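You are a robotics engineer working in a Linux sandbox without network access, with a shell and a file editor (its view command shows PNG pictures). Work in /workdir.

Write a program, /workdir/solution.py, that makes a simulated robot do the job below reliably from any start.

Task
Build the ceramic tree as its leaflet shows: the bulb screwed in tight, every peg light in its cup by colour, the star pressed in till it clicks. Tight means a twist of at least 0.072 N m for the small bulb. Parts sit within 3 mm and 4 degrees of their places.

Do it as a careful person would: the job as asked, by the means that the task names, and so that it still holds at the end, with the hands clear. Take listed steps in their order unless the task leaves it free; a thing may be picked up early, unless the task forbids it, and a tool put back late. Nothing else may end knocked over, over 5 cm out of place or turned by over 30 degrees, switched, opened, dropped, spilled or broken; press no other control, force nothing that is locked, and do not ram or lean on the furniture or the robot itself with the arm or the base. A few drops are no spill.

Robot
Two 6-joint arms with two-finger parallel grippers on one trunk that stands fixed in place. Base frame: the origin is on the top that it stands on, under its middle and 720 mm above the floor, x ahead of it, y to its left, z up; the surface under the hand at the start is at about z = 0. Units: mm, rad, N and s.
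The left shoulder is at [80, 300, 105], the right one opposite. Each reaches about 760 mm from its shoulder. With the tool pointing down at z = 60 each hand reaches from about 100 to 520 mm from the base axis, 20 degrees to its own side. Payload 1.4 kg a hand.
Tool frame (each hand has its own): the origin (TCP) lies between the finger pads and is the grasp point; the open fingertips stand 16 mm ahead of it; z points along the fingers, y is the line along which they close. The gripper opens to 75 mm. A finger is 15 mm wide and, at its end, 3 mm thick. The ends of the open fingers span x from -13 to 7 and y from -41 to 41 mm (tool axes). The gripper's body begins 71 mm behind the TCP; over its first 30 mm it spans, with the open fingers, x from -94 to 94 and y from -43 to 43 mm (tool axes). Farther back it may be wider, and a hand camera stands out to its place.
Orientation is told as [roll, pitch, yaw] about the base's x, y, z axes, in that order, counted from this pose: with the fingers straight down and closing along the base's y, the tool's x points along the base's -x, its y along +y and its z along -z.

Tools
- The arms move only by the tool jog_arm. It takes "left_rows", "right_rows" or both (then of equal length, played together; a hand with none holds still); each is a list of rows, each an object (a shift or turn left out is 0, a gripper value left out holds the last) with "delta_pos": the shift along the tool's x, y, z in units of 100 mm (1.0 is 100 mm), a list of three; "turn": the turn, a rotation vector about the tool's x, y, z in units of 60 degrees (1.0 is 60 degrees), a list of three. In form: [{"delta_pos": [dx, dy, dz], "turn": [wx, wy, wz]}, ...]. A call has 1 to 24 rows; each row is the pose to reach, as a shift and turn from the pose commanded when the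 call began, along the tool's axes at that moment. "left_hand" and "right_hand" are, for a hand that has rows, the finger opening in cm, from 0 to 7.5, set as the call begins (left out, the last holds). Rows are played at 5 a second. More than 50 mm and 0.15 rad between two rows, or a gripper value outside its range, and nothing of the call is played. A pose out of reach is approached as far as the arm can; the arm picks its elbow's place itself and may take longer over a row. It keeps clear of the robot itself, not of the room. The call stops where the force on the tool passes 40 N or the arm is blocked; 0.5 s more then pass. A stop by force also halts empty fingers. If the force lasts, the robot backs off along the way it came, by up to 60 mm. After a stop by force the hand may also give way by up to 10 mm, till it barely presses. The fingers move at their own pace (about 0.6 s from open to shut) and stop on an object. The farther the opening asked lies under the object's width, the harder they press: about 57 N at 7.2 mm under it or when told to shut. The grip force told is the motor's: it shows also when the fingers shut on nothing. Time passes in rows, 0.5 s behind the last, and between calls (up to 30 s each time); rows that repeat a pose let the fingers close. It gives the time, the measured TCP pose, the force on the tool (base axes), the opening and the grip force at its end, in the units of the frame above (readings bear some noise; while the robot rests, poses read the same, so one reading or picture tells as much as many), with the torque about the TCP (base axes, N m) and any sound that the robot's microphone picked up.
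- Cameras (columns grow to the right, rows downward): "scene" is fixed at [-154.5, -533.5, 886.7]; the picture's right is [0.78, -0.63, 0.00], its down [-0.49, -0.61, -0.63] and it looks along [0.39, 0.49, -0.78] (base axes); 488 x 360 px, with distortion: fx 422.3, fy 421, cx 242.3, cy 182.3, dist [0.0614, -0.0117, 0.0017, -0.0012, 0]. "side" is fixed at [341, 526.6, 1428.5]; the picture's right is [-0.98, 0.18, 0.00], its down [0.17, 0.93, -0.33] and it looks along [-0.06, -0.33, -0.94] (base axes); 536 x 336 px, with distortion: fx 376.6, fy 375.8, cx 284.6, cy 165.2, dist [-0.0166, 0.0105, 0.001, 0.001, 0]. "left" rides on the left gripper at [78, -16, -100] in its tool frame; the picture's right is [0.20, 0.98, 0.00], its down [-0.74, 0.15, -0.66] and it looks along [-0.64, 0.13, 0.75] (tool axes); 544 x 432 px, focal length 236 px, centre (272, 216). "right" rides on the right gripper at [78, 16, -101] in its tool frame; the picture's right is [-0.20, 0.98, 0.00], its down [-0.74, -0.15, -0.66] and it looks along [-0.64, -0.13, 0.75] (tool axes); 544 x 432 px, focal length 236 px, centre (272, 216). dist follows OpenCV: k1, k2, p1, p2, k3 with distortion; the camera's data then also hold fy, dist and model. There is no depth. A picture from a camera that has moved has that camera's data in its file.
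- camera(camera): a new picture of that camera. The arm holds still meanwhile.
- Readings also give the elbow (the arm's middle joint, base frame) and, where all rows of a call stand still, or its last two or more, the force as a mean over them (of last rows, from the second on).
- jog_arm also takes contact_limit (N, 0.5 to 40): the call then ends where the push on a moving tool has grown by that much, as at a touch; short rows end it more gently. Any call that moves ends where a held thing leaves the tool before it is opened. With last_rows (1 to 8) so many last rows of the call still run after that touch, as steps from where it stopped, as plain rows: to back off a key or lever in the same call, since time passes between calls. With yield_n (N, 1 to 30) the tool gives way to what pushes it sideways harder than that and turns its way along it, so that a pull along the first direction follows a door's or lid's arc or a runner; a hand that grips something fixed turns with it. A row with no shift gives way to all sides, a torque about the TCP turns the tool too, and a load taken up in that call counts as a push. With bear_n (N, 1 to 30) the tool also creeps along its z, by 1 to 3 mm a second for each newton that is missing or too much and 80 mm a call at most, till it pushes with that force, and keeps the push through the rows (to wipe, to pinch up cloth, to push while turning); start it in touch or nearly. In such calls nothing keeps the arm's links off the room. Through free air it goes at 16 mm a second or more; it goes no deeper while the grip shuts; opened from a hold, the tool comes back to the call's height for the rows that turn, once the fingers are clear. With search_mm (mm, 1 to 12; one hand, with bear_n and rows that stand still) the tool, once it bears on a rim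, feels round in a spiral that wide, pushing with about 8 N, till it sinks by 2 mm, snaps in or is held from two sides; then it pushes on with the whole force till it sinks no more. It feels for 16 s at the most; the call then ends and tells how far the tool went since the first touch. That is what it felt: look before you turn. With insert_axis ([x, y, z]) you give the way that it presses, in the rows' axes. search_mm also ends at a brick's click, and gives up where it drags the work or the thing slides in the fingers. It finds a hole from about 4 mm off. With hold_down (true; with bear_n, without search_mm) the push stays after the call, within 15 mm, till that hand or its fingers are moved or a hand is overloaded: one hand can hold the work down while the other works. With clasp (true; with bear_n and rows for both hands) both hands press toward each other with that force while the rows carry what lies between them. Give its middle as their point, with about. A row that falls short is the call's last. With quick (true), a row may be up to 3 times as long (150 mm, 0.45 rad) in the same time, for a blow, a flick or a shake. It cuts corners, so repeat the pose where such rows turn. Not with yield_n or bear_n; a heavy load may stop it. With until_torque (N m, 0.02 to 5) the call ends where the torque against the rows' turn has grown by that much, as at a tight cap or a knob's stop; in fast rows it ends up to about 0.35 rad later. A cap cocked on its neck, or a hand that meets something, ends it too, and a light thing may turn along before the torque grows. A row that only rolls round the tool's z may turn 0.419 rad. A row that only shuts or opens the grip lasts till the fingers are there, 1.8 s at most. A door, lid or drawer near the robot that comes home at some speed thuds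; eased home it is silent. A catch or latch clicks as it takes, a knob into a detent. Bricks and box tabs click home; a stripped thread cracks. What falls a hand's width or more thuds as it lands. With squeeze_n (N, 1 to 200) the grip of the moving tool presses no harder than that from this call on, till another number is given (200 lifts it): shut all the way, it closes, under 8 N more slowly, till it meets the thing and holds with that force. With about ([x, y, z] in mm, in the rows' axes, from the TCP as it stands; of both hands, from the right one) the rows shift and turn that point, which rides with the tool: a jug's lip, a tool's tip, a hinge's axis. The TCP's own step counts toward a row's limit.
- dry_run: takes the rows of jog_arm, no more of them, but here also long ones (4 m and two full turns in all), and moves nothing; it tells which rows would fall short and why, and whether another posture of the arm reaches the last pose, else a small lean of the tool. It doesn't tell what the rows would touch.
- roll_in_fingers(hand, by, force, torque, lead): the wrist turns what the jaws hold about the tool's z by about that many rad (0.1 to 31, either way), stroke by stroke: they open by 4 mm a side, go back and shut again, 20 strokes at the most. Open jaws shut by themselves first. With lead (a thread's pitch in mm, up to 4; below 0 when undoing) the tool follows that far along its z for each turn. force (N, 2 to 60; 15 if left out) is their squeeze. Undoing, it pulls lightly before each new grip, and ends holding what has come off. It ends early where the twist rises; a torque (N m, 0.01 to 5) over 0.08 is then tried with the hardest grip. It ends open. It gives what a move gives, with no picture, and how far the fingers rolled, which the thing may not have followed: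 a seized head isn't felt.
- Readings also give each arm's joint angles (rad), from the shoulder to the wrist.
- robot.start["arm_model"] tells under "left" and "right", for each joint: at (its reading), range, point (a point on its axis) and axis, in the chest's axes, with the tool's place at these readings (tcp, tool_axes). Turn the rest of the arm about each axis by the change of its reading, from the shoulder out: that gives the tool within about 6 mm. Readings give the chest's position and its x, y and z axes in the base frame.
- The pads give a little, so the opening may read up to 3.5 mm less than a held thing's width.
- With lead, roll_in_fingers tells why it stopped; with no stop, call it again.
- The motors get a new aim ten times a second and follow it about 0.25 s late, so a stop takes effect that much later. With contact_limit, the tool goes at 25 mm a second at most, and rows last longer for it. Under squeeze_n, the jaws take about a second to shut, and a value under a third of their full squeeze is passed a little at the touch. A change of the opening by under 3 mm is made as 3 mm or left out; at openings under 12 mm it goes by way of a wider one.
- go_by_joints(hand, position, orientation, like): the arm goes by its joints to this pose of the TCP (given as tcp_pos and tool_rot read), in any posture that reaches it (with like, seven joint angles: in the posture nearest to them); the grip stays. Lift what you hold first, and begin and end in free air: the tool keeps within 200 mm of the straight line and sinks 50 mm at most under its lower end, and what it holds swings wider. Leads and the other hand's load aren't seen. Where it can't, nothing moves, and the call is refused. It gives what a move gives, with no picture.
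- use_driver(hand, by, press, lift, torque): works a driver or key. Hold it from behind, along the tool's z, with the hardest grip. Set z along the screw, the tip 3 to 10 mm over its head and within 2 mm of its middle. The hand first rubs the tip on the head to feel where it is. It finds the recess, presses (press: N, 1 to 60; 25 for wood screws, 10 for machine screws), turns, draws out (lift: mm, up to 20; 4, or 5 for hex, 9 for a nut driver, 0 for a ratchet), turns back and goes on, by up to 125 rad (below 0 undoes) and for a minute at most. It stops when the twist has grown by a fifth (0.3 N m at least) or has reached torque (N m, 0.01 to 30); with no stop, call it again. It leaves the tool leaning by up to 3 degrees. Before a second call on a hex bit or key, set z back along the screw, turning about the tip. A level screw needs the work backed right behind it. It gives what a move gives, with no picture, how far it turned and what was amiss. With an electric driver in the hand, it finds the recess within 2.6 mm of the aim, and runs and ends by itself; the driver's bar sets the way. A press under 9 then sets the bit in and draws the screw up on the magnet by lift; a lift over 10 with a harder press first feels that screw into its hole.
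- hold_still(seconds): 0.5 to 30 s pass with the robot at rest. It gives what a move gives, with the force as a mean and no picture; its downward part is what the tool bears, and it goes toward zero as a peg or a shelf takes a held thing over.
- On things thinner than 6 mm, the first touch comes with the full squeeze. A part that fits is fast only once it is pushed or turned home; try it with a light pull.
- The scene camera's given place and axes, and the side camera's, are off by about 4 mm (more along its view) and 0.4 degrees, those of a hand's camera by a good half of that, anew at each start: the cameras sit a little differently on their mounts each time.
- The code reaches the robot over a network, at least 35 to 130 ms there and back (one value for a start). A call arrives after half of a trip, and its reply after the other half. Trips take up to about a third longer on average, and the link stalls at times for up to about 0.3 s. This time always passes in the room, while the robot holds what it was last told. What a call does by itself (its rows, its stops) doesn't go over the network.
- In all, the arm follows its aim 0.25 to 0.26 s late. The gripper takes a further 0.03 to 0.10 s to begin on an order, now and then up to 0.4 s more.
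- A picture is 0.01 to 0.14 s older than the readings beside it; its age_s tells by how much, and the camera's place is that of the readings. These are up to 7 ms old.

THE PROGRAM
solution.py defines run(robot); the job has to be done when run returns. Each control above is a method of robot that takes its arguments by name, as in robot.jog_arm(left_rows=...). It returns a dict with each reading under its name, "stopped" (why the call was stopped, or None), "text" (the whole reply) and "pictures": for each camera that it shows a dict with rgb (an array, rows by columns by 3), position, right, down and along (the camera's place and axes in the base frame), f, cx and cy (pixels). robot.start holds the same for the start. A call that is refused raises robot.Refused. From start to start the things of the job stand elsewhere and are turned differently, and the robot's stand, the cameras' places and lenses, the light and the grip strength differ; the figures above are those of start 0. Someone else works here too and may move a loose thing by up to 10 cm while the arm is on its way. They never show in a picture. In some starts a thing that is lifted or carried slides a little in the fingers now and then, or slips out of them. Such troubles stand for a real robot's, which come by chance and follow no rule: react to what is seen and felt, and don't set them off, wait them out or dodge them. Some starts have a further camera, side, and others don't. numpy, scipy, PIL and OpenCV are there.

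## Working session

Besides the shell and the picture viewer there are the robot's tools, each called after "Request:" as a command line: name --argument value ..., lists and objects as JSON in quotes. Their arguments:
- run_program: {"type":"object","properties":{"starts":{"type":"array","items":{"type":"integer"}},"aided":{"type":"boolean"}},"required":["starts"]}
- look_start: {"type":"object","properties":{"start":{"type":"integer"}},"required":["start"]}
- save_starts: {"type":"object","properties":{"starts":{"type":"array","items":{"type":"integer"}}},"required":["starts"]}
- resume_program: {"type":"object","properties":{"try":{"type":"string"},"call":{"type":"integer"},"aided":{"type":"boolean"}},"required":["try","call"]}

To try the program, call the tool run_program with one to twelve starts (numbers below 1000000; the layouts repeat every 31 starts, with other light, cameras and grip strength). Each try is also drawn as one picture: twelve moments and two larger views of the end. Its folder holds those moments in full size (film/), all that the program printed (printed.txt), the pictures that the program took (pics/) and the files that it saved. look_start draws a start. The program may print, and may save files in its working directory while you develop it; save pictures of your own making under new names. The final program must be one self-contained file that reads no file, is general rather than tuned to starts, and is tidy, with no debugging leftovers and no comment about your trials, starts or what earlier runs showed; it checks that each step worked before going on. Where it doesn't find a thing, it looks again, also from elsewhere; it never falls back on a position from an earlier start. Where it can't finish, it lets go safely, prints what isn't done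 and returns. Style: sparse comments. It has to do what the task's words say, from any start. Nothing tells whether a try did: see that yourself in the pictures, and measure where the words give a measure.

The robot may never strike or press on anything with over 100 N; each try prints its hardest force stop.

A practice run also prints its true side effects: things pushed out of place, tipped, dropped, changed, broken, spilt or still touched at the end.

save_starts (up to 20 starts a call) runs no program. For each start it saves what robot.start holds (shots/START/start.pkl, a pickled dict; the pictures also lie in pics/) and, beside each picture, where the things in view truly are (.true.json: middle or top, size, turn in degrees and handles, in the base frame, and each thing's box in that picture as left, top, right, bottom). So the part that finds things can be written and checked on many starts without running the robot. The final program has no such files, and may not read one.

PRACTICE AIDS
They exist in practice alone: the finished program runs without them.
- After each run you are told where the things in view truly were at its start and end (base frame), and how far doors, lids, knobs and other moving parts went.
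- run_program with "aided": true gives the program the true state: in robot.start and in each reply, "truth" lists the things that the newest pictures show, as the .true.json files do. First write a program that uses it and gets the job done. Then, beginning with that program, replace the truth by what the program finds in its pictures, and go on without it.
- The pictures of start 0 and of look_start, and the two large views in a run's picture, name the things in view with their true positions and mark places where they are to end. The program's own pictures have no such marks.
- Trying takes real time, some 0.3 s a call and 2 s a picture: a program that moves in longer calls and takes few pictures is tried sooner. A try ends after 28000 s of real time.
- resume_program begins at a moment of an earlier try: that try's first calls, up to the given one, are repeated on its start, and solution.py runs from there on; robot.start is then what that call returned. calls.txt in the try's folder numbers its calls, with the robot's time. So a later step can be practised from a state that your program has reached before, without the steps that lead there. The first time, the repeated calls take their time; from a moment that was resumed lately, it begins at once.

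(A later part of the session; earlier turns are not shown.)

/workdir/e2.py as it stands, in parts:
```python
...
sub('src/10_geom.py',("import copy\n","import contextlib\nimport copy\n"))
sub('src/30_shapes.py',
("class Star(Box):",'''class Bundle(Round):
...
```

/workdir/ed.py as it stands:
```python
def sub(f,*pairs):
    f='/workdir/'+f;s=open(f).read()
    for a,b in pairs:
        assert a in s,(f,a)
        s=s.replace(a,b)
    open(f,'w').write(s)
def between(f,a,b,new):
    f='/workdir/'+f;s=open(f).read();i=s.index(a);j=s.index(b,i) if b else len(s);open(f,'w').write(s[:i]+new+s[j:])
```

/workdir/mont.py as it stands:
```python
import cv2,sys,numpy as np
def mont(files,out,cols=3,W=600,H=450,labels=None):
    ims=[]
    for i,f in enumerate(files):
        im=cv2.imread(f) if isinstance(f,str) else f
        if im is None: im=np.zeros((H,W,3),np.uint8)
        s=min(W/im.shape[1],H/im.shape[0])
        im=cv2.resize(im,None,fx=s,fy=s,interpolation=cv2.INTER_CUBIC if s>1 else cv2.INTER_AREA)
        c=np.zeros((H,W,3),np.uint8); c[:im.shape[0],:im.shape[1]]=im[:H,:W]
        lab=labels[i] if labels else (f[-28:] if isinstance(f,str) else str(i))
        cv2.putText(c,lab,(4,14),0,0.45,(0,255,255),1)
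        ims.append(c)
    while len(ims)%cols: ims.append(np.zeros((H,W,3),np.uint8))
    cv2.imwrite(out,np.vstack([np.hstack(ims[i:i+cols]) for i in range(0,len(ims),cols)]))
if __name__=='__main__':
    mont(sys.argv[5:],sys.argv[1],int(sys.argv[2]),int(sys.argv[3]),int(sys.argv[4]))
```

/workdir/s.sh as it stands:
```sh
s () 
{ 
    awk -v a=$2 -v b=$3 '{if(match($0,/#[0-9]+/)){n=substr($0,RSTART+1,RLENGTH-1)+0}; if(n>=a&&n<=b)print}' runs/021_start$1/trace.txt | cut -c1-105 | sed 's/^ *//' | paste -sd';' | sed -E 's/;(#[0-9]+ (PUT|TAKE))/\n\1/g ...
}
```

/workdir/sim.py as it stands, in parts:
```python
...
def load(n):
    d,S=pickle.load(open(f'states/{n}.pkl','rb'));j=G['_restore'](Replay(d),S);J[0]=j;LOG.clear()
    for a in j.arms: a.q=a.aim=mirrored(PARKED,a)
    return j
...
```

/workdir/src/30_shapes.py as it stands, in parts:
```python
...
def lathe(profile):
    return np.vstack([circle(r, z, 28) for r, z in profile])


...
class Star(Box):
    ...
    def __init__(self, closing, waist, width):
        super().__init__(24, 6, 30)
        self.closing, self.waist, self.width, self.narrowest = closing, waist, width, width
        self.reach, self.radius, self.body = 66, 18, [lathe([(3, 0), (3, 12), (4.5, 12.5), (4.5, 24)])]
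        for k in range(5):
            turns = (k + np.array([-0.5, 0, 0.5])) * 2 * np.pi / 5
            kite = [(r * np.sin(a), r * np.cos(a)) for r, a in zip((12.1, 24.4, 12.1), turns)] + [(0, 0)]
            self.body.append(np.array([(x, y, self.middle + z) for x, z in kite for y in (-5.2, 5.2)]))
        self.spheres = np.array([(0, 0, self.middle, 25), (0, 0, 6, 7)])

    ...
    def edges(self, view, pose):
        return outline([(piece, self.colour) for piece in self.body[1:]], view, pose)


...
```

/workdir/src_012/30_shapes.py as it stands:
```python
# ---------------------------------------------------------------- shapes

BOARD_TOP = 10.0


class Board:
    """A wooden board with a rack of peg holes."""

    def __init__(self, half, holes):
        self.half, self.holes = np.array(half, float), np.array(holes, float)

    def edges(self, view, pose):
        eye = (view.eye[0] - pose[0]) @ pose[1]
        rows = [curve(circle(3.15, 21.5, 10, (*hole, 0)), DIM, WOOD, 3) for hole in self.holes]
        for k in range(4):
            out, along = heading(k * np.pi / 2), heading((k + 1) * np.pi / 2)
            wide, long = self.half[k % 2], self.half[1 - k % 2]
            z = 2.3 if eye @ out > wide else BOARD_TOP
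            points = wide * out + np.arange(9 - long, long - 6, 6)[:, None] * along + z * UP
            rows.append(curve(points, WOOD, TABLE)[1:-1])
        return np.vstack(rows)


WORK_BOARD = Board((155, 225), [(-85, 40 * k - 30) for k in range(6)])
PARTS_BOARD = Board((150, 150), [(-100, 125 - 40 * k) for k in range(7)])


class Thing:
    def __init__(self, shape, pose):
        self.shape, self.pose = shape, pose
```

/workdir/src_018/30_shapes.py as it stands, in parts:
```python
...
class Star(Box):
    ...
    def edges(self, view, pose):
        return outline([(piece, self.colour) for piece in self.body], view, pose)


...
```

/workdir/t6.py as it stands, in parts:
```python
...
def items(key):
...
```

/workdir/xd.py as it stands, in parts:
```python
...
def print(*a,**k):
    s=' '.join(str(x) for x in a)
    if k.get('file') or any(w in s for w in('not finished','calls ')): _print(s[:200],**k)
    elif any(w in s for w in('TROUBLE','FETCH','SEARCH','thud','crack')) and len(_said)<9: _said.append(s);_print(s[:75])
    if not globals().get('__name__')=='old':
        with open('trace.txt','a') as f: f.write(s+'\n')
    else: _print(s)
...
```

```bash
cd /workdir && . ./s.sh; s 79 0 330 | cut -c1-1500; cat t22.py; cat t45.py; cat t48.py; cat t23.py; cat sim.py
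```

```text
survey 52 18 lart(449,430,44 T0) medt(336,-263,41 T0) smat(389,34,40 T8) stas(362,-386,42 S) bulb(283,-38
#52 TAKE right bulb(283,-380,37 S) az 0 tilt -22.5;#65 held [-0.6 -0.7 -0.2|-0.9 -0.1 0.3] [ 83 103];width 21.3
#65 PUT right [249. 132.  51.] built;#68 held [-0.3 0.0 0.4|0.2 0.6 -0.1] [ 53 103];host [0.1 -0.9 -0.6|-0.1 0.0 -0.0] [206 228] -1.1;#76 held [0.0 0.0 0.1|-0.2 0.3 0.1] [35 98];host [-0.8 -0.0 -0.5|-0.1 -0.0 -0.0] [162 231] -1.1;#79 held [-0.1 -0.1 0.1|0.1 0.1 -0.0] [ 39 103];host [-0.7 -0.2 -0.6|-0.1 -0.0 -0.0] [192 233] -1.1;#86 above [-0.1 0.3 1.9|0.6 0.1 0.1];#93 down [-0.2 -0.0 -1.0|1.1 -0.2 0.2] [-0.9, -2.3, -1.8];host [-1.2 -0.5 -0.7|-0.2 0.0 -0.0] [186 228] -1.1;#96 check [-0.3 -0.4 1.3|0.4 0.1 0.5] 0.9136231884057971;host [-0.8 -1.2 -0.2|-0.1 -0.0 -0.0] [148 197] -1.1;screw #114 7.5 0.05 0.04 6;host [-0.2 -0.3 -0.2|-0.1 0.0 0.0] [146 194] -1.1;screw #124 6.3 0.03 0.03 6;host [-0.4 -0.6 -0.3|-0.1 0.0 0.0] [150 192] -1.1;screw #133 5.3 0.04 0.04 6;host [0.6 -0.0 -0.1|-0.1 -0.1 -0.0] [141 194] -1.1;screw #143 3.7 0.03 0.06 6;host [0.1 0.2 -0.0|-0.1 -0.0 -0.0] [135 188] -1.1;screw #154 2.4 0.04 0.02 6;host [-0.3 -0.3 0.1|-0.1 -0.0 0.0] [145 189] -1.1;screw #164 1.5 0.03 0.10 6;host [0.2 0.2 -0.3|-0.1 0.1 0.0] [141 188] -1.1;screw #173 1.3 0.12 0.13 12;host [-0.0 -0.0 0.1|-0.1 0.0 0.0] [136 185] -1.1;screw #182 1.1 0.13 0.19 15;#190 TROUBLE the left arm stopped: stopped in row 10 (left hand): the held thing left the tool; the comma;host [1.1 1.2 -0.3|-0.1 0.1 0.0] [140 186] -1.1;screw #207 1.2 0.06 0.07 6;host [0.3 0.7 0.1|-0.1 0.0 -0.0] [139 183] -1.1;screw #218 1.1 0.15 0.13 12;host [0.2 0.2 -0.0|-0.1 0.0 0.0] [142 188] -1.1;screw #230 1.2 0.12 0.16 15;#237 TROUBLE the
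#291 TAKE left lart(449,430,44 T0) az 350 tilt -15.0;#299 held [-0.8 -0.4 0.3|0.3 -0.1 -0.0] [161 325];width 47.1
#299 PUT left [250. 133.  40.] built;#302 held [-0.1 -0.2 0.0|-0.1 0.0 -0.0] [156 329];#311 held [0.0 0.0 0.0|0.0 0.0 0.0] [135 326];#318 above [1.3 -1.0 0.5|-0.6 -0.5 0.4]
from dev import *
d=sys.argv[1];names=sys.argv[2].split(',');lo,hi=(int(x) for x in sys.argv[3:5])
R=Replay(d);last={}
for i,(n,k,o) in enumerate(R.log):
    if isinstance(o,str) or not lo<=i<=hi: continue
    for t in o.get('truth') or []:
        if any(x in t['name'] for x in names):
            s=(tuple(t['centre']),t['tilt'],t['yaw'])
            key=t['name']
            if s not in last.setdefault(key,[]): print(i+1,t['name'],*s);last[key].append(s)
from dev import *
import dev
exec(open('xk.py').read().split('CK={}')[0],dev.__dict__)
def at(d,call):
    CK=pickle.load(open(d+'/ckpt.pkl','rb'));k=max(c for c in CK if c<=call);return dev._restore(Replay(d),CK[k])
def views(d,j,lo,hi):
    arms,V=logviews(d);out=[]
    for v in V:
        if lo<=v.call<=hi: v.arm=j.arms[v.arm.sign<0];v.eye=v.arm.eye(v.state);out.append(v)
    return out
for d,call,lo,hi,sh in(('runs/018_start31',89,68,105,STAR),('runs/018_start11',430,425,470,SMALL)):
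    j=at(d,call);V=views(d,j,lo,hi)
    for a in j.arms: a.held=None
    for vs in [[v] for v in V]+[V]:
        j.room.parts=[p for p in j.room.parts if p.shape is not sh];find(j.room,sh,vs)
        print(vs[0].call,len(vs),[describe(p) for p in j.room.known(sh)],end=' | ')
    print()
"""t48.py run n lo hi: my foot pose of the held part against truth through a descent"""
exec(open('t47.py').read().split("if __name__")[0])
def states(d):
    R=Replay(d);arms={h:Arm(R,h) for h in('left','right')};out={}
    for i,(n,k,o) in enumerate(R.log):
        if isinstance(o,str) or n in('camera','dry_run'): continue
        for h,a in arms.items():
            if n=='go_by_joints' and k['hand']==h: a.aim=inverse(a.base,(np.array(k['position']),Rotation.from_euler('xyz',k['orientation']).as_matrix()@DOWNWARD))
            elif n=='jog_arm' and h+'_rows' in k:
                r=k[h+'_rows'][-1];a.aim=inverse(a.base,compose(forward(a.base,a.aim),(np.array(r['delta_pos'])*100,rot(np.array(r['turn'])*rad(60)))))
            elif k.get('hand')!=h: continue
            a.note(o);out[i+1]=(h,a.q,a.strain(),a.play,len(k.get(h+'_rows',[])),o)
    return out
if __name__=='__main__':
  for arg in sys.argv[2:]:
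    n,lo,hi=arg.split(':');d=glob.glob(f'runs/{sys.argv[1]}_start{n}')[0];lo,hi=int(lo),int(hi);S=states(d);j=at(d,lo);a=j.busy;print(arg,a.held.shape.name,'q',S[min(c for c in S if c>=lo)][1].round(2))
    for c in range(lo,hi+1):
        if c not in S: continue
        h,q,st,pl,rows,o=S[c];P=compose(a.tool(q,st,pl),a.held.pose);m=P[0]+P[1][:,2]*a.held.shape.height/2
        T=[t for t in o.get('truth') or [] if NAMES.get(t['name']) is a.held.shape and norm(t['centre']-m)<15];H=[t for t in o.get('truth') or [] if 'tier' in t['name'] and norm((t['centre']-j.room.stand.pose[0])[:2])<9]
        print(c,rows,m.round(1),*[(*map(int,t['centre']),t['tilt']) for t in T],*[(*map(int,t['centre'][:2]),int(t['yaw'])) for t in H[-1:]],(1e3*(st-a.lead(q))).round().astype(int))
from dev import *
d=sys.argv[1];R=Replay(d);ims=[];sc=float(sys.argv[2]);box=[int(x) for x in sys.argv[3].split(',')]
cams=[i+1 for i,l in enumerate(R.log) if l[0]=='camera']
for n in sys.argv[4:]:
    n=min(cams,key=lambda c:abs(c-int(n)));p=list(R.log[n-1][2]['pictures'].values())[0];im=cv2.imdecode(p['rgb'],1)[box[1]:box[3],box[0]:box[2],::-1]
    im=cv2.resize(im,None,fx=sc,fy=sc,interpolation=cv2.INTER_CUBIC).copy();cv2.putText(im,str(n),(5,20),0,.7,(0,255,255),2);ims.append(im)
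w=max(1,1400//ims[0].shape[1]);ims+= [ims[0]*0]*(-len(ims)%w if len(ims)>w else 0)
cv2.imwrite('v/a.png',np.vstack([np.hstack(ims[i:i+w]) for i in range(0,len(ims),w)]))
"""Plans the whole job on saved states with a perfect robot and perfect sight."""
import dev
from dev import *
G=dev.__dict__
exec(open('xk.py').read().split('CK={}')[0],G)
LOG=[];J=[None]
def glide(a,corners,*x,**k):
    for q in corners: assert np.isfinite(q).all()
    a.q=a.aim=np.array(corners[-1]);a.play=0*a.play
def settle(a,goal,*x,**k):
    q=a.joints(goal)
    if leeway(q)<0: raise Trouble('settle out of range')
    glide(a,[q])
def grip(a,o,*x,**k):
    a.width=o;a.reply={a.side+'_finger_force':0}
    if o==0:
        c=compose(a.pose(),(PAD,np.eye(3)))[0];a.width=min(J[0].room.parts,key=lambda p:norm(p.point(p.shape.waist)-c)).shape.width-1
Arm.glide,Arm.settle,Arm.grip=glide,settle,grip
def look(j,arm):
    for p in j.room.parts: p.lost=False;p.sure=True
Job.look=look;Job.locate=lambda j,h,v:h.pose;Job.press=lambda j,a:True;Job.screwed=lambda *a:0
G['fit']=lambda s,g,*a:g;G['right_way']=lambda s,p,*a:p;G['credit']=lambda *a:None
def stroke(j,arm,bulb,turns,sq):
    bulb.pose=shifted(j.room.stand.pose,BULB_HOME*UP);return [.3,.3]
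Job.stroke=stroke
def wrapm(name,before):
    f=getattr(Job,name)
    def g(s,*a,**k): LOG.append(before(s,*a));return f(s,*a,**k)
    setattr(Job,name,g)
wrapm('recover',lambda s,t:f'!!{t}!!');wrapm('fetch',lambda s,p:f'FETCH{describe(p)}')
def _take(s,a,p,g,*x):
    f=x[0](p) if x else p;c=grip_costs(s.room,a,f.shape,f.pose,20,.2)[g];return f"{a.side[0]}{'TIPS' if f.shape is STAR_TIPS else ''}{p.shape.name[:3]}{c:.0f}"+(describe(p) if c>12 else '')
wrapm('take',_take);wrapm('put',lambda s,a,seat:f">{placing(s.room,a,a.held,seat)[1]:.0f}"+('' if seat in s.room.built else 'RELAY'))
wrapm('reach',lambda s,a,p,g,f=as_it_is:(f'R{a.side[0]}{g[0]*10},{g[1]*7.5-90} w{f(p).shape.width} c{grip_costs(s.room,a,f(p).shape,f(p).pose)[g]:.0f} own{own_gap(a,a.joints(tuple(x[g] for x in grip_poses(s.room,f(p).shape,f(p).pose)[0]))):.0f}' if isinstance(f(p).shape,Bundle) else ' '))
def load(n):
    d,S=pickle.load(open(f'states/{n}.pkl','rb'));j=G['_restore'](Replay(d),S);J[0]=j;LOG.clear()
    for a in j.arms: a.q=a.aim=mirrored(PARKED,a)
    return j
if __name__=='__main__':
    for n in sys.argv[1:]:
        j=load(n);t0=time.time()
        try: j.build();j.withdraw();r='ok'
        except Trouble as t: r=f'FAIL {t}'
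        out=[]
        for x in LOG:
            if x not in out[-2:] or x[0] not in '!F': out.append(x)
        print(n,r,f'{time.time()-t0:.0f}s',' '.join(out).replace(' >','>'),flush=True)
```

```bash
cd /workdir && grep -h screw runs/021_start*/trace.txt | awk '{print $2,$3,$4,$5,$6}' | paste -sd';' | sed -E 's/;(#(9|10|11)[0-9] [5-9])/\n\1/g' | cut -c1-700; python3 - <<'E'
import pickle
r=pickle.load(open('runs/021_start79/rec.pkl','rb'))
for k in (187,188,189,190,191,235,236,237):
    n,a,o=r['log'][k]
    print(k+1,n,len(a.get('left_rows',[])),{x:y for x,y in a.items() if 'rows' not in x},o['stopped'],o['left_width'],o['left_finger_force'],o['left_wrist_torque'],o['text'][:300].replace('\n',' ') if o['stopped'] else '')
E
```

```text
#181 7.0 0.04 0.06 6;#190 5.8 0.05 0.06 6;#200 4.5 0.05 0.07 6;#210 3.2 0.03 0.11 6;#220 1.9 0.06 0.02 6;#230 0.6 0.06 0.18 12;#239 0.4 0.26 0.35 15
#105 7.0 0.03 0.05 6
#114 5.8 0.03 0.06 6;#123 4.3 0.05 0.03 6;#132 3.2 0.03 0.07 6;#142 1.9 0.02 0.06 6;#151 0.6 0.03 0.12 12;#160 0.5 0.14 0.16 15;#170 0.3 0.13 0.22 18;#181 0.3 0.25 0.29 21;#190 7.1 0.04 0.08 6;#201 6.0 0.06 0.04 6;#211 4.7 0.07 0.04 6;#222 3.6 0.05 0.02 6;#232 2.4 0.02 0.02 6;#243 1.3 0.01 0.10 6;#252 1.1 0.16 0.14 12;#261 1.1 0.17 0.21 15;#126 7.5 0.04 0.07 6;#136 6.2 0.08 0.03 6;#146 4.9 0.03 0.04 6;#155 3.5 0.05 0.06 6;#165 2.3 0.05 0.07 6;#175 1.3 0.04 0.12 6;#185 1.1 0.16 0.20 12;#197 1.0 0.21 0.25 15
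#104 7.3 0.05 0.11 6
#113 6.1 0.04 0.06 6;#123 4.8 0.07 0.04 6;#139 3.5 0.04 0.04 6;#153 2.4 0.04 0.09 6;#166 1.1 0.02 0.22 6;#177 1.1 0.21 0.16 12;#146 7.1 0.04 0.06 6;#157 5.7 0.02 0.06 6;#168 4.4 0.05 0.08 6;#178 3.3 0.02 0.00 6;#189 2.1 0.04 0.03 6;#200 0.8 0.04 0.11 6;#211 0.6 0.17 0.15 12;#222 0.4 0.20 0.30 15
#114 7.5 0.05 0.04 6;#124 6.3 0.03 0.03 6;#133 5.3 0.04 0.04 6;#143 3.7 0.03 0.06 6;#154 2.4 0.04 0.02 6;#164 1.5 0.03 0.10 6;#173 1.3 0.12 0.13 12;#182 1.1 0.13 0.19 15;#207 1.2 0.06 0.07 6;#218 1.1 0.15 0.13 12;#230 1.2 0.12 0.16 15;#256 1.1 0.10 0.11 6;#268 1.0 0.11 0.15 12;#282 1.1 0.22 0.34 15
#105 7.1 0.04 0.08 6
#118 5.7 0.03 -0.00 6;#129 4.4 0.02 0.05 6;#139 3.2 0.03 0.06 6;#150 1.9 0.03 0.06 6;#160 0.8 0.04 0.15 12;#171 0.5 0.21 0.24 15
188 jog_arm 11 {} None 19.8 14.4 [-0.01, -0.08, 0.2] 
189 jog_arm 11 {} stopped in row 10 (left hand): the held thing left the tool; the commanded pose is now the measured one 0.0 0.4 [0.01, -0.02, 0.04] time: 410.4 left_tcp_pos: [245.8, 130.0, 79.4] left_tool_rot: [-0.049, -0.042, -2.349] left_wrist_force: [0.2, 0.2, 0.6] left_wrist_torque: [0.01, -0.02, 0.04] left_width: 0.0 left_finger_force: 0.4 left_joint angles: [0.883, -0.012, 0.0, 2.014, 1.185, 1.524, -1.466] left_elbow: [71.0, 287.0, 368.8]
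190 go_by_joints 0 {'hand': 'left', 'position': [246.16381694209457, 129.46058726015332, 80.0434382326579], 'orientation': [-0.04744071659909754, -0.0423891944579855, -2.349545279372405]} None 0.0 0.0 [-0.04, 0.01, -0.03] 
191 jog_arm 8 {} None 0.0 0.0 [-0.02, 0.03, -0.01] 
192 jog_arm 4 {'left_hand': np.float64(3.44), 'squeeze_n': 200} None 33.8 0.2 [-0.02, -0.02, -0.04] 
236 jog_arm 11 {} stopped in row 8 (left hand): the held thing left the tool; the commanded pose is now the measured one 0.0 22.5 [0.0, -0.03, -0.06] time: 523.7 left_tcp_pos: [247.3, 129.5, 79.6] left_tool_rot: [-0.043, -0.047, -2.341] left_wrist_force: [-0.3, -0.5, -0.3] left_wrist_torque: [0.0, -0.03, -0.06] left_width: 0.0 left_finger_force: 22.5 left_joint angles: [0.878, -0.01, 0.0, 2.011, 1.18, 1.518, -1.466] left_elbow: [71.2, 287.0, 368.
237 go_by_joints 0 {'hand': 'left', 'position': [247.6511870741663, 128.95430656866228, 80.39970846543414], 'orientation': [-0.041484844015901245, -0.04737067796477379, -2.3412337016015403]} None 0.0 22.8 [0.01, -0.02, 0.0] 
238 jog_arm 4 {'left_hand': 2.4, 'squeeze_n': 200} None 23.9 0.2 [-0.03, 0.03, -0.01] 
```

```bash
cd /workdir && export OMP_NUM_THREADS=1 OPENBLAS_NUM_THREADS=1; python3 - <<'E'
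import pickle
r=pickle.load(open('runs/021_start79/rec.pkl','rb'))
for k in list(range(173,200))+list(range(229,242)):
    n,a,o=r['log'][k]
    T=[(t['centre'],t['tilt'],t['yaw']) for t in o.get('truth') or [] if 'bulb' in t['name']]
    if n=='camera': print(k+1,'cam',T);continue
    print(k+1,n[:3],len(a.get('left_rows',[])),a.get('squeeze_n',''),o['left_tcp_pos'],o['left_tool_rot'][2],o['left_width'],o['left_finger_force'],o['left_wrist_force'],o['left_wrist_torque'][2],T)
E
ls runs/021_start79; tail -5 runs/021_start79/printed.txt | cut -c1-600
```

```text
174 jog 8 15 [244.2, 142.2, 80.2] 0.797 20.9 9.8 [2.9, -0.8, 1.5] -0.03 []
175 jog 11  [245.8, 144.5, 82.1] -0.121 20.9 10.5 [-3.5, 4.0, 0.7] 0.2 []
176 jog 11  [250.2, 144.8, 82.0] -0.754 20.9 10.9 [-1.5, 1.2, 0.4] 0.1 []
177 jog 11  [252.6, 141.6, 81.1] -1.696 20.9 10.4 [3.4, -4.3, 2.7] 0.18 []
178 jog 11  [252.4, 142.3, 79.5] -2.32 20.9 10.1 [0.1, -0.6, 0.2] 0.17 []
179 jog 4 200 [252.7, 142.1, 79.5] -2.325 35.0 0.0 [0.4, 0.0, -0.9] -0.03 []
180 jog 21  [249.4, 146.2, 83.0] -0.614 35.0 0.0 [2.4, -2.7, 0.4] -0.05 []
181 jog 20  [245.3, 141.0, 80.3] 0.801 35.0 0.0 [0.8, -1.4, 0.5] -0.05 []
182 cam []
183 jog 2  [244.8, 143.2, 80.3] 0.804 35.0 0.1 [-2.0, 1.7, -0.1] -0.01 []
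184 jog 2  [245.5, 142.3, 80.5] 0.804 35.0 0.1 [-0.3, -1.4, 0.1] 0.01 []
185 jog 8 18 [244.6, 142.8, 80.6] 0.803 20.5 15.7 [-0.2, -0.4, -0.9] 0.0 []
186 jog 11  [247.1, 144.6, 82.8] -0.11 20.9 16.3 [-3.3, 3.8, -0.6] 0.27 []
187 jog 11  [250.8, 144.4, 82.8] -0.738 20.5 15.7 [-0.8, 0.3, -0.1] 0.23 []
188 jog 11  [252.8, 135.3, 82.1] -1.716 19.8 14.4 [1.2, -4.4, 3.6] 0.2 []
189 jog 11  [245.8, 130.0, 79.4] -2.349 0.0 0.4 [0.2, 0.2, 0.6] 0.04 []
190 go_ 0  [245.3, 129.5, 79.5] -2.349 0.0 0.0 [-1.6, 1.5, -1.3] -0.03 []
191 jog 8  [245.2, 129.3, 102.9] -2.351 0.0 0.0 [0.5, 0.9, -2.0] -0.01 []
192 jog 4 200 [245.1, 129.1, 102.9] -2.353 33.8 0.2 [0.2, 1.0, -0.5] -0.04 []
193 jog 18  [198.8, 181.1, 212.3] -0.78 33.8 0.1 [-0.7, 0.8, -1.1] -0.01 []
194 jog 18  [245.8, 142.3, 109.9] 0.8 33.8 0.1 [-2.1, 0.6, -0.9] 0.02 []
195 cam []
196 jog 8  [245.4, 142.9, 93.0] 0.794 33.8 0.2 [-0.2, 0.4, -0.7] 0.05 []
197 jog 8  [244.9, 144.0, 81.2] 0.798 33.8 0.0 [-0.5, 0.7, -1.1] -0.03 []
198 jog 2  [245.1, 143.9, 81.1] 0.797 33.8 0.0 [1.3, -0.8, 0.2] -0.02 []
199 jog 8 6 [245.3, 144.0, 81.2] 0.799 20.9 7.9 [-0.9, -0.1, 0.5] 0.08 []
200 jog 11  [247.6, 145.6, 82.8] -0.124 20.9 8.6 [-3.5, 3.0, -0.5] 0.14 []
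230 cam []
231 jog 2  [245.2, 143.2, 80.8] 0.803 35.0 0.1 [0.9, 0.2, -0.2] -0.01 []
232 jog 8 18 [244.9, 143.3, 80.8] 0.803 20.5 16.3 [0.4, 0.4, 0.1] 0.03 []
233 jog 11  [248.5, 144.9, 83.2] -0.11 20.5 16.5 [-3.9, 2.8, -0.1] 0.23 []
234 jog 11  [251.5, 144.3, 83.2] -0.737 20.5 15.9 [1.1, -0.6, 2.3] 0.23 []
235 jog 11  [253.5, 134.3, 82.6] -1.73 18.2 14.3 [1.7, -5.6, 5.4] 0.08 []
236 jog 11  [247.3, 129.5, 79.6] -2.341 0.0 22.5 [-0.3, -0.5, -0.3] -0.06 []
237 go_ 0  [247.0, 129.2, 79.6] -2.341 0.0 22.8 [-1.7, 1.2, -1.6] 0.0 []
238 jog 4 200 [247.0, 129.1, 79.6] -2.342 23.9 0.2 [-0.2, 0.5, -1.2] -0.01 []
239 jog 8  [247.4, 129.1, 104.1] -2.341 23.9 0.1 [1.2, -1.0, 0.7] 0.03 []
240 jog 4 200 [247.2, 129.1, 104.2] -2.34 33.8 0.1 [-0.9, -0.4, 0.1] 0.01 []
241 jog 6  [243.8, 133.0, 166.9] -2.353 33.8 0.0 [-0.5, 0.6, 0.0] -0.01 []
242 jog 16  [217.9, 163.0, 135.6] -0.574 33.8 0.0 [0.2, -1.3, 3.0] -0.04 []
calls.txt
ckpt.pkl
film
film.png
pics
printed.txt
rec.pkl
solution.py
trace.txt
#422 FETCH redl(128,241,5 T90)
#425 TROUBLE the right arm stopped: out of reach
#425 FETCH redl(128,241,5 T90)
The tree is not finished: the red peg light could not be brought to its place. Not in place: red peg light.
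calls 1066 pics 155 cpu 506
```

```bash
cd /workdir && grep -l search_mm *.py src*/* runs/*/solution.py 2>/dev/null | head; cat mem.txt | head -20; ls runs | sed 's/_start.*//' | sort | uniq -c | awk '{printf "%s:%s ",$2,$1}'; . ./s.sh; echo; s 72 900 1150 | cut -c1-1200; cat t47.py; cat xq.py | cut -c1-300
```

```text
314
1001
1538
1604
1652
1823
1860
1905
1911
1909
1912
1868
1868
1900
1730
1730
1735
1773
1558
1541
003:1 004:1 005:1 006:3 007:1 008:1 009:2 010:1 011:2 012:2 013:1 014:1 015:1 016:4 017:12 018:8 019:2 020:1 021:8 
#905 TROUBLE the star did not go in
#905 PUT right [300. 185. 189.] built;#907 held [0.1 -0.1 -0.0|0.2 0.5 0.1] [42 97];host [0.4 1.7 -0.1|-0.1 -0.0 0.7] [ 62 199] -87.8;#914 above [0.8 -0.2 -1.6|0.6 0.4 0.1];#924 TROUBLE the star did not go in
#924 PUT right [300. 187. 189.] built;#926 held [0.1 -0.1 0.1|0.4 0.1 0.0] [42 87];host [0.1 0.6 0.1|-0.0 -0.0 -0.2] [ 56 192] -88.0;#933 above [0.5 0.7 0.7|1.0 -0.3 -0.0];#944 TROUBLE the star did not go in
#944 PUT right [300. 187. 189.] built;#946 held [-0.1 -0.1 0.3|0.0 0.8 0.0] [39 87];host [0.4 0.0 -0.3|-0.1 -0.1 -0.0] [ 68 188] -88.1;#948 held [-0.1 -0.1 -0.3|-0.1 0.2 0.4] [37 85];host [-0.4 0.3 -0.1|-0.0 -0.1 -0.1] [ 58 196] -88.2;#949 above [0.3 -0.1 0.5|0.5 -0.7 -0.1];#960 TROUBLE the star did not go in
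#960 PUT right [ 436. -330.   12.] relay;#963 held [-0.9 -0.0 -0.5|-0.0 -0.3 0.2] [ 63 102];host [0.2 0.2 -0.0|0.0 -0.0 0.0] [57 60] -0.0;#966 held [-0.2 -0.0 0.2|-0.3 0.1 -0.0] [ 58 104];host [0.2 0.1 0.2|-0.0 0.0 0.0] [57 60] -0.0;#969 above [0.2 0.0 1.2|-0.1 -0.3 0.4];#980 TROUBLE the star did not go in
#980 PUT right [300. 188. 189.] built;#983 held [-0.1 0.0 0.1|-0.4 0.0 -0.2] [41 96];host [1.2 -0.7 -0.1|0.0 -0.2 0.3] [ 60 187] -87.8;#986 held [1.0 0.0 0.5|0.3 -0.4 0.1] [39 93];host [-1.5 0.7 0.1|-0.1 -0.1 0.7] [ 57 196] -87.1;#993 above [1.1 1.0 2.2|0.2 -0.1 0.3];#1004 TROUBLE the star did not go in
#1004 PUT right [300. 188. 189.] built;#1006 held [0.2 -0.1 0.0|0.5 0.3 0.2] [40 86];host [0.9 0.1 0.1|-0.0 0.0 -0.7] [ 58 199] -87.8;#1014 held [0.1 0.2 -0.0|-0.1 0.9 -0.5] [43 85];host [-0.0 0.2 -0.3|0.0 0.0 0.1] [ 58 192] -87.7;#1021 above [-1.4 0.1 -0.3|1.6 0.7 0.4];#1032 TROUBLE the star did not go in
#1032 PUT right [301. 188. 189.] built;#1034 held [-0.0 0.0 -0.1|-0.0 0.3 -0.0] [41 85];host [0.0 0.3 0.3|0.0 -0.0 -0.5] [ 60 186] -88.2;#1041 above [-0.6 0.4 -1.6|0.8 -0.5 -0.6];#1052 TROUBLE the star did not go in
#1053 PUT right [301. 189. 189.] built;#1055 held [0.1 0.1 -0.1|-0.2 0.3 -0.1] [43 97];host [0.0 -0.2 -0.1|0.0 0.0 0.4] [ 60 186] -87.9;#1062 above [0.1 -0.4 -1.1|0.9 -0.2 0.1];#1073 TROUBLE the star did not go in
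#1073 PUT right [ 436. -330.   12.] relay;#1076 held [-0.2 0.1 -1.4|0.4 -2.6 -0.0] [ 58 103];host [0.4 0.3 0.1|-0.0 0.0 0.0] [57 60] -0.0;#1079 held [-0.0 -0.2 -0.1|0.2 -0.7 0.5] [ 61 101];host [0.3 0.4 -0.2|-0.0 -0.0 0.1] [57 60] 0.0;#1079 above [-0.0 0.3 -0.4|-0.2 0.6 0.5];#1087 TROUBLE the star did not go in
#1087 PUT right [ 436. -330.   12.] relay;#1089 held [0.0 -0.0 -0.1|0.0 0.3 0.1] [ 57 102];host [-0.1 -0.2 0.1|0.0 0.0 -0.0] [57 60] -0.1;#1097 held [0.0 0.0 -0.1|0.0 0.1 -0.1] [ 58 102];host [0.4 0.4 0.1|-0.0 0.0 0.1] [57 60] 0.0;#1101 above [0.2 -0.3 0.7|0.3 -0.4 0.4];#1108 TROUBLE the star did not go in
#1108 PUT right [ 436. -330.   12.] relay;#1110 held [0.1 0.0 -0.2|0.0 -0.3 0.0] [ 59 102];host [-0.0 0.0 -0.1|-0.0 -0.0 0.0] [58 61] -0.0;#1114 held [0.1 -0.0 -0.1|0.2 0.1 0.0] [ 57 100];host [0.2 0.1 0.1|-0.0 0.0 0.0] [56 60] -0.0;#1118 above [0.1 -0.3 -0.0|-0.4 -0.2 0.3];#1131 down [-9.6 -0.5 -10.5|-0.0 2.3 0.4] [-2.5, -1.5, 0.6];host [0.4 0.6 -0.2|-0.0 -0.0 0.1] [44 54] 0.0;#1134 TROUBLE the star does not sit right [0.0 0.0 -0.5|-0.4 0.3 -0.3] 0.10989010989010989;The tree is not finished: the star could not be brought to its place. Not in place: star.;calls 1135 pics 160 cpu 117
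"""t47.py run:call ... overlays of the held part and its host in views taken while putting"""
exec(open('t45.py').read().split('for d,call')[0])
import functools
@functools.lru_cache(2)
def allviews(d): return logviews(d)[1]
def scene(d,call):
    j=at(d,call);v=[v for v in allviews(d) if v.call==call][0];a=j.arms[v.arm.sign<0];v.arm=a;v.eye=a.eye(v.state)
    a.q=v.state[0];a.aim=a.q+v.state[1];a.play=v.state[2];a.width=v.opening
    tiers=[p for p in j.room.parts if isinstance(p.shape,Tier) and p.kind=='built']
    host=max(tiers,key=lambda p:p.pose[0][2]) if tiers else j.room.stand
    return j,a,v,host
def truth(d,call):
    return Replay(d).log[call-1][2].get('truth') or []
if __name__=='__main__':
  ims=[]
  for arg in sys.argv[2:]:
    n,call=arg.split(':');d=glob.glob(f'runs/{sys.argv[1]}_start{n}')[0];call=int(call);j,a,v,host=scene(d,call)
    j.look=None;j.measure_held(a,v);hp=fit(host.shape,host.pose,[v],np.diag([1,1,.7,.004,.004,.03 if host is not j.room.stand else .003]),(5,3,2));P=compose(a.pose(),a.held.pose)
    im=overlay(v,[(host.shape,hp),(a.held.shape,P)],2.5,2,(P[0],100));cv2.putText(im,arg,(3,14),0,.5,(0,255,255));ims.append(im)
    T=truth(d,call);print(arg,'mine',(P[0]+P[1][:,2]*a.held.shape.height/2).round(1),hp[0].round(1),[(t['name'][:6],t['centre'],t['yaw']) for t in T if NAMES.get(t['name']) is host.shape or NAMES.get(t['name']) is a.held.shape and t['centre'][2]>P[0][2]])
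  ims+=[ims[0]*0]*(-len(ims)%3);cv2.imwrite('v/a.png',np.vstack([np.hstack(ims[i:i+3]) for i in range(0,len(ims),3)]))

def run(robot):
    import pickle
    r=Rec(robot);S=pickle.load(open('/workdir/states/48.pkl','rb'))[1] if False else pickle.loads(STATE)
    j=_restore(r,S);room=j.room;sh=RED_PEG;p=min(room.known(sh),key=lambda p:norm(p.pose[0][:2]-(127,258)));out=[]
    for a in j.arms: a.note(robot.start);a.relax();a.grip(45);a.relax()
    for a,park in ((j.arms[0],None),(j.arms[1],None),(j.arms[1],[-0.3,-0.7,1.3,1.3,0,0]),(j.arms[1],[1.4,0.2,1.6,1.3,0,0])):
        if park: j.arms[0].glide([np.array(park)]);j.arms[0].relax()
        for share in (.5,.25):
            m=p.point(33*share);B=Bundle(sh);tools,rise=grip_poses(room,B,standing([*m[:2],0]))
            q=np.stack([a.joints(shifted(tools,h*UP)) for h in (0,10,30)]);ok=(reachable(q).min(0)>.03)&(rise<5.5)
            g=room.clearances(a,q[:,ok],hand_spheres(45,a.sign)).min(0);hard=np.delete(g[:,:-2],[5,13,14,15,16],1).min(1);soft=g[:,[5,13,14,15,16,-2,-1]].min(1)
            for k in sorted(np.flatnonzero((hard>-4)&(soft>-30)),key=lambda k:-soft[k])[:26]:
                idx=tuple(np.argwhere(ok)[k]);t=(tools[0][idx],tools[1][idx]);Q=a.joints((t[0]+np.linspace(60,0,13)[:,None]*UP,t[1]))
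                if not np.isfinite(Q).all(): continue
                path=np.vstack([np.linspace(a.aim,Q[0]-[0,.3,.2,0,0,0],9)[1:],Q])
                try: txt=robot.dry_run(**a.rows(path))['text']
                except robot.Refused as e: txt='REFUSED '+str(e)
                out.append((a.side,park,share,idx,hard[k],g[k,[5,13,14,15,16,-2,-1]],txt))
    pickle.dump(out,open('probe.pkl','wb'));_print(len(out))
```

```bash
cd /workdir && cut -c1-200 xs.py | head -20; cat dev.py | cut -c1-220; sed -n 900,918p runs/021_start72/calls.txt | cut -c1-120
```

```text
STATE=b'\x80\x04\x95\xd4\xba\x00\x00\x00\x00\x00\x00}\x94(\x8c\x04arms\x94]\x94(}\x94(\x8c\x04side\x94\x8c\x04left\x94\x8c\x04sign\x94K\x01\x8c\x04base\x94\x8c\x16numpy._core.multiarray\x94\x8c\x0c_re
import glob,pickle,time,json,sys
exec(''.join(open(f).read() for f in sorted(glob.glob('/workdir/src/*.py'))))
from mont import mont
np.set_printoptions(precision=3,suppress=True,linewidth=200)
def campose(pic): return np.array(pic['position'],float),Rotation.from_matrix(np.array([pic['right'],pic['down'],pic['along']]).T).as_matrix()
def toolpose(r,h): return np.array(r[h+'_tcp_pos'],float),Rotation.from_euler('xyz',r[h+'_tool_rot']).as_matrix()@DOWNWARD
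PAL={WOOD:(60,110,150),TABLE:(150,130,90),DARK:(50,50,50),PALE:(255,255,255),GREEN:(0,160,0),RED:(0,0,255),ORANGE:(0,128,255),YELLOW:(0,255,255),BLUE:(255,0,0)}
def labimg(v):
    o=np.zeros(v.labels.shape+(3,),'u1');o[:]=(255,0,255)
    for b,c in PAL.items(): o[v.labels&b>0]=c
    return o
def overlay(v,items,sc=2,reach=2,box=None):
    im=cv2.resize(v.rgb[...,::-1].clip(0,255).astype('u1'),None,fx=sc,fy=sc,interpolation=cv2.INTER_CUBIC)
    def dot(u,c,r=12):
        if abs(u).max()<900: cv2.circle(im,tuple(int(a) for a in ((u+.5)*sc-.5)*16),r,c,-1,cv2.LINE_AA,4)
    for sh,pose in items:
        E=sh.edges(v,pose)
        for u in v.project(pose[0]+E[:,:3]@pose[1].T): dot(u,(255,0,255))
        for p in v.match(E,pose,reach): dot(p[3:5]*v.f+v.centre,(255,255,0),14)
    if box is not None:
        c,r=box; u=((v.project(np.array(c,float))+.5)*sc).astype(int); r=int(r*sc)
        im=cv2.copyMakeBorder(im,r,r,r,r,cv2.BORDER_CONSTANT); u=np.clip(u,0,[im.shape[1]-2*r,im.shape[0]-2*r]); im=im[u[1]:u[1]+2*r,u[0]:u[0]+2*r]
    return im
class End(BaseException): pass
class Replay:
    replay=True
    class Refused(Exception): pass
    def count(s): return s.i
    def __init__(s,d,stop=None):
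        D=pickle.load(open(d+'/rec.pkl','rb'));s.start=D['start'];s.log=D['log'];s.i=0;s.stop=stop
    def __getattr__(s,n):
        def f(**k):
            if s.i>=len(s.log) or s.i==s.stop: raise End('end of log')
            m,kk,o=s.log[s.i]
            if m!=n: raise End(f'diverged at {s.i}: {n} vs {m}')
            s.i+=1
            if isinstance(o,str): raise s.Refused(o)
            o=dict(o)
            if o.get('pictures'): o['pictures']={h:dict(p,rgb=cv2.imdecode(p['rgb'],1)) for h,p in o['pictures'].items()}
            return o
        return f
def logviews(d):
    """Rebuilds arms and views from a recorded run."""
    R=Replay(d);arms={h:Arm(R,h) for h in('left','right')};V=[]
    for i,(n,k,o) in enumerate(R.log):
        if isinstance(o,str): continue
        if n=='camera':
            if k['camera'] in arms:
                R.i=i;v=arms[k['camera']].look();v.call=i+1;V.append(v)
            continue
        if n=='dry_run': continue
        for h,a in arms.items():
            if n=='go_by_joints' and k['hand']==h: a.aim=inverse(a.base,(np.array(k['position']),Rotation.from_euler('xyz',k['orientation']).as_matrix()@DOWNWARD))
            elif n=='jog_arm' and h+'_rows' in k:
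                r=k[h+'_rows'][-1];a.aim=inverse(a.base,compose(forward(a.base,a.aim),(np.array(r['delta_pos'])*100,rot(np.array(r['turn'])*rad(60)))))
            elif k.get('hand')!=h: continue
            a.note(o)
    return list(arms.values()),V
def calibrated(d,n=22):
    arms,V=logviews(d);B=[rough_board(WORK_BOARD,V[:n],1),rough_board(PARTS_BOARD,V[:n],-1)];C=Calibration(arms,B);C.learn(V[:n],(50,30,14,6,3,2))
    return arms,V,C
NAMES={'large tree tier':LARGE,'medium tree tier':MEDIUM,'small tree tier':SMALL,'small bulb':BULB,'red peg light':RED_PEG,'blue peg light':BLUE_PEG,'yellow peg light':YELLOW_PEG,'orange peg light':ORANGE_PEG}
def truths(n):
    T={}
    for f in glob.glob(f'/workdir/shots/{n}/pics/*.true.json'):
        for o in json.load(open(f))['things']: T[o['name'],tuple(o['centre'])]=o
    return list(T.values())
def nominal(wx=355,wy=245,pb=(375,-340,0)):
    R=Replay('/workdir/runs/012_start3');arms=[Arm(R,h) for h in('left','right')]
    for a in arms: a.q=mirrored(PARKED,a)
    return arms,Room(arms,[Thing(WORK_BOARD,standing([wx,wy,0])),Thing(PARTS_BOARD,standing([pb[0],pb[1],0],pb[2]))])
def showc(c): return ''.join('.' if not np.isfinite(x) else str(int(x)) if x<10 else '#' for x in c)
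NAMES['yellow star']=STAR
def describe(p):
    c=p.point(p.shape.height/2);a=p.pose[1][:,2];t=np.degrees(angle(a))
    return f"{p.shape.name[:3]}{p.shape.name.split()[-1][:1]}({c[0]:.0f},{c[1]:.0f},{c[2]:.1f}"+(' S' if p.seat else f" T{t:.0f} y{np.degrees(np.arctan2(a[1],a[0]) if t>30 else yaw_of(p.pose[1])):.0f}")+')'
def compare(room,n):
    T=[o for o in truths(n) if o['name'] in NAMES];D=[]
    for o in T:
        P=[p for p in room.parts if p.shape is NAMES[o['name']]]
        if not P: print('  MISSING',o['name'],o['centre']);continue
        p=min(P,key=lambda p:norm(p.point(p.shape.height/2)-o['centre']));D.append((o,p,p.point(p.shape.height/2)-o['centre']))
    A=np.array([[[1,0,-o['centre'][1]],[0,1,o['centre'][0]]] for o,_,_ in D],float);d=np.array([x[2][:2] for x in D]);ok=norm(d-np.median(d,0),axis=1)<12
    x=np.linalg.lstsq(A[ok].reshape(-1,3),d[ok].ravel(),rcond=None)[0];worst=0
    for (o,p,e),a in zip(D,A):
        e=e-np.r_[a@x,0];t=np.degrees(angle(p.pose[1][:,2]))-o['tilt']
        y=np.degrees(wrap(yaw_of(p.pose[1])-x[2]-rad(o['yaw']),2*np.pi/p.shape.turns)) if isinstance(p.shape,Tier) else 0
        if norm(e)>(2.5 if p.shape is not STAR else 4) or abs(t)>7 or abs(y)>2: print('  OFF',o['name'],o['centre'],o['tilt'],e.round(1),round(t),round(y,1))
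        else: worst=max(worst,norm(e))
    print('start',n,'found',len(room.parts),'of 18; frame',(x*[1,1,1e3]).round(1),'worst',round(worst,1))

def rerun(d,stop=None,hook=None,quiet=True):
    """Replays a run with its own code; returns its globals and its Job."""
    import io,contextlib
    G={'__name__':'old'};exec(open(d+'/solution.py').read(),G);R=Replay(d,stop);J=[];f=G['Job'].__init__
    def init(s,r): f(s,r);J.append(s)
    G['Job'].__init__=init;G['_n']=lambda j:j.robot.i
    if hook: hook(G)
    try:
        with contextlib.redirect_stdout(io.StringIO() if quiet else sys.stdout): G['_run'](R)
    except End as e: print(e)
    return G,J[0]
def heldview(l):
    a=Linkage(l['base'],l['mount']);a.errors=l['errors'];a.grey=l['grey'];a.width=l['opening'];a.sign=1 if l['side']=='left' else -1
    return View(dict(rgb=l['rgb'],f=l['f']),a,l['state']),[s for s in PARTS if s.name==l['name']][0]
900 1540.2 s jog_arm
901 1541.2 s jog_arm
902 1542.2 s jog_arm
903 1544.0 s jog_arm
904 1545.0 s jog_arm
905 1546.8 s jog_arm
906 1548.4 s jog_arm
907 1548.5 s camera
908 1550.4 s jog_arm
909 1551.5 s jog_arm
910 1552.4 s jog_arm
911 1553.4 s jog_arm
912 1554.4 s jog_arm
913 1555.4 s jog_arm
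914 1556.5 s jog_arm
915 1558.2 s jog_arm
916 1559.2 s jog_arm
917 1561.0 s jog_arm
918 1562.2 s jog_arm
```

```bash
cd /workdir && export OMP_NUM_THREADS=1 OPENBLAS_NUM_THREADS=1; cp -r src src_021; python3 - <<'E'
from ed import *
sub('src/30_shapes.py',
("""        self.reach, self.radius, self.body = 66, 18, [lathe([(3, 0), (3, 12), (4.5, 12.5), (4.5, 24)])]
""","""        self.reach, self.radius, self.body = 66, 18, [lathe([(2.2, 0), (3, 0.8), (3, 12)]), lathe([(4.5, 12), (4.5, 24)])]
"""),
("for piece in self.body[1:]], view, pose)","for piece in self.body], view, pose)"))
E
grep -h "PUT.*built" runs/021_start{62,88,67,74}/trace.txt | grep -E " 1[89][0-9]\.\] " ; grep -A3 -h "PUT.* 1[89][0-9]\.\] " runs/021_start{62,88,67}/trace.txt | grep held; python3 t47.py 021 72:907 72:963 72:1014
```

```text
#860 PUT right [291.  87. 190.] built
#829 PUT right [232.  84. 190.] built
#886 PUT right [295.  86. 190.] built
#984 PUT right [296.  82. 190.] built
   #865 held [0.3 -0.5 -0.5|0.7 0.5 -1.0] [ 48 128]
   #871 held [-0.0 -0.2 -0.0|0.7 0.1 0.5] [ 54 124]
   #834 held [-0.1 -0.4 -0.3|-1.4 -1.1 0.2] [ 52 121]
   #837 held [0.3 -0.0 0.0|-0.4 0.6 0.3] [ 51 126]
   #891 held [0.5 -0.2 -0.7|1.2 0.3 -0.5] [ 74 136]
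   #893 held [0.4 0.0 -0.4|0.5 0.2 -0.1] [ 57 132]
72:907 mine [297.2 187.9 232.8] [300.6 186.8 134.9] [('small ', [295.0, 188.0, 169.0], -90.0)]
72:963 mine [ 435.6 -329.    62.5] [300.8 187.7 134.7] [('small ', [296.0, 188.0, 169.0], -90.0)]
72:1014 mine [299.  190.9 234.4] [301.3 187.8 134.6] [('small ', [296.0, 188.0, 169.0], -90.0)]
```

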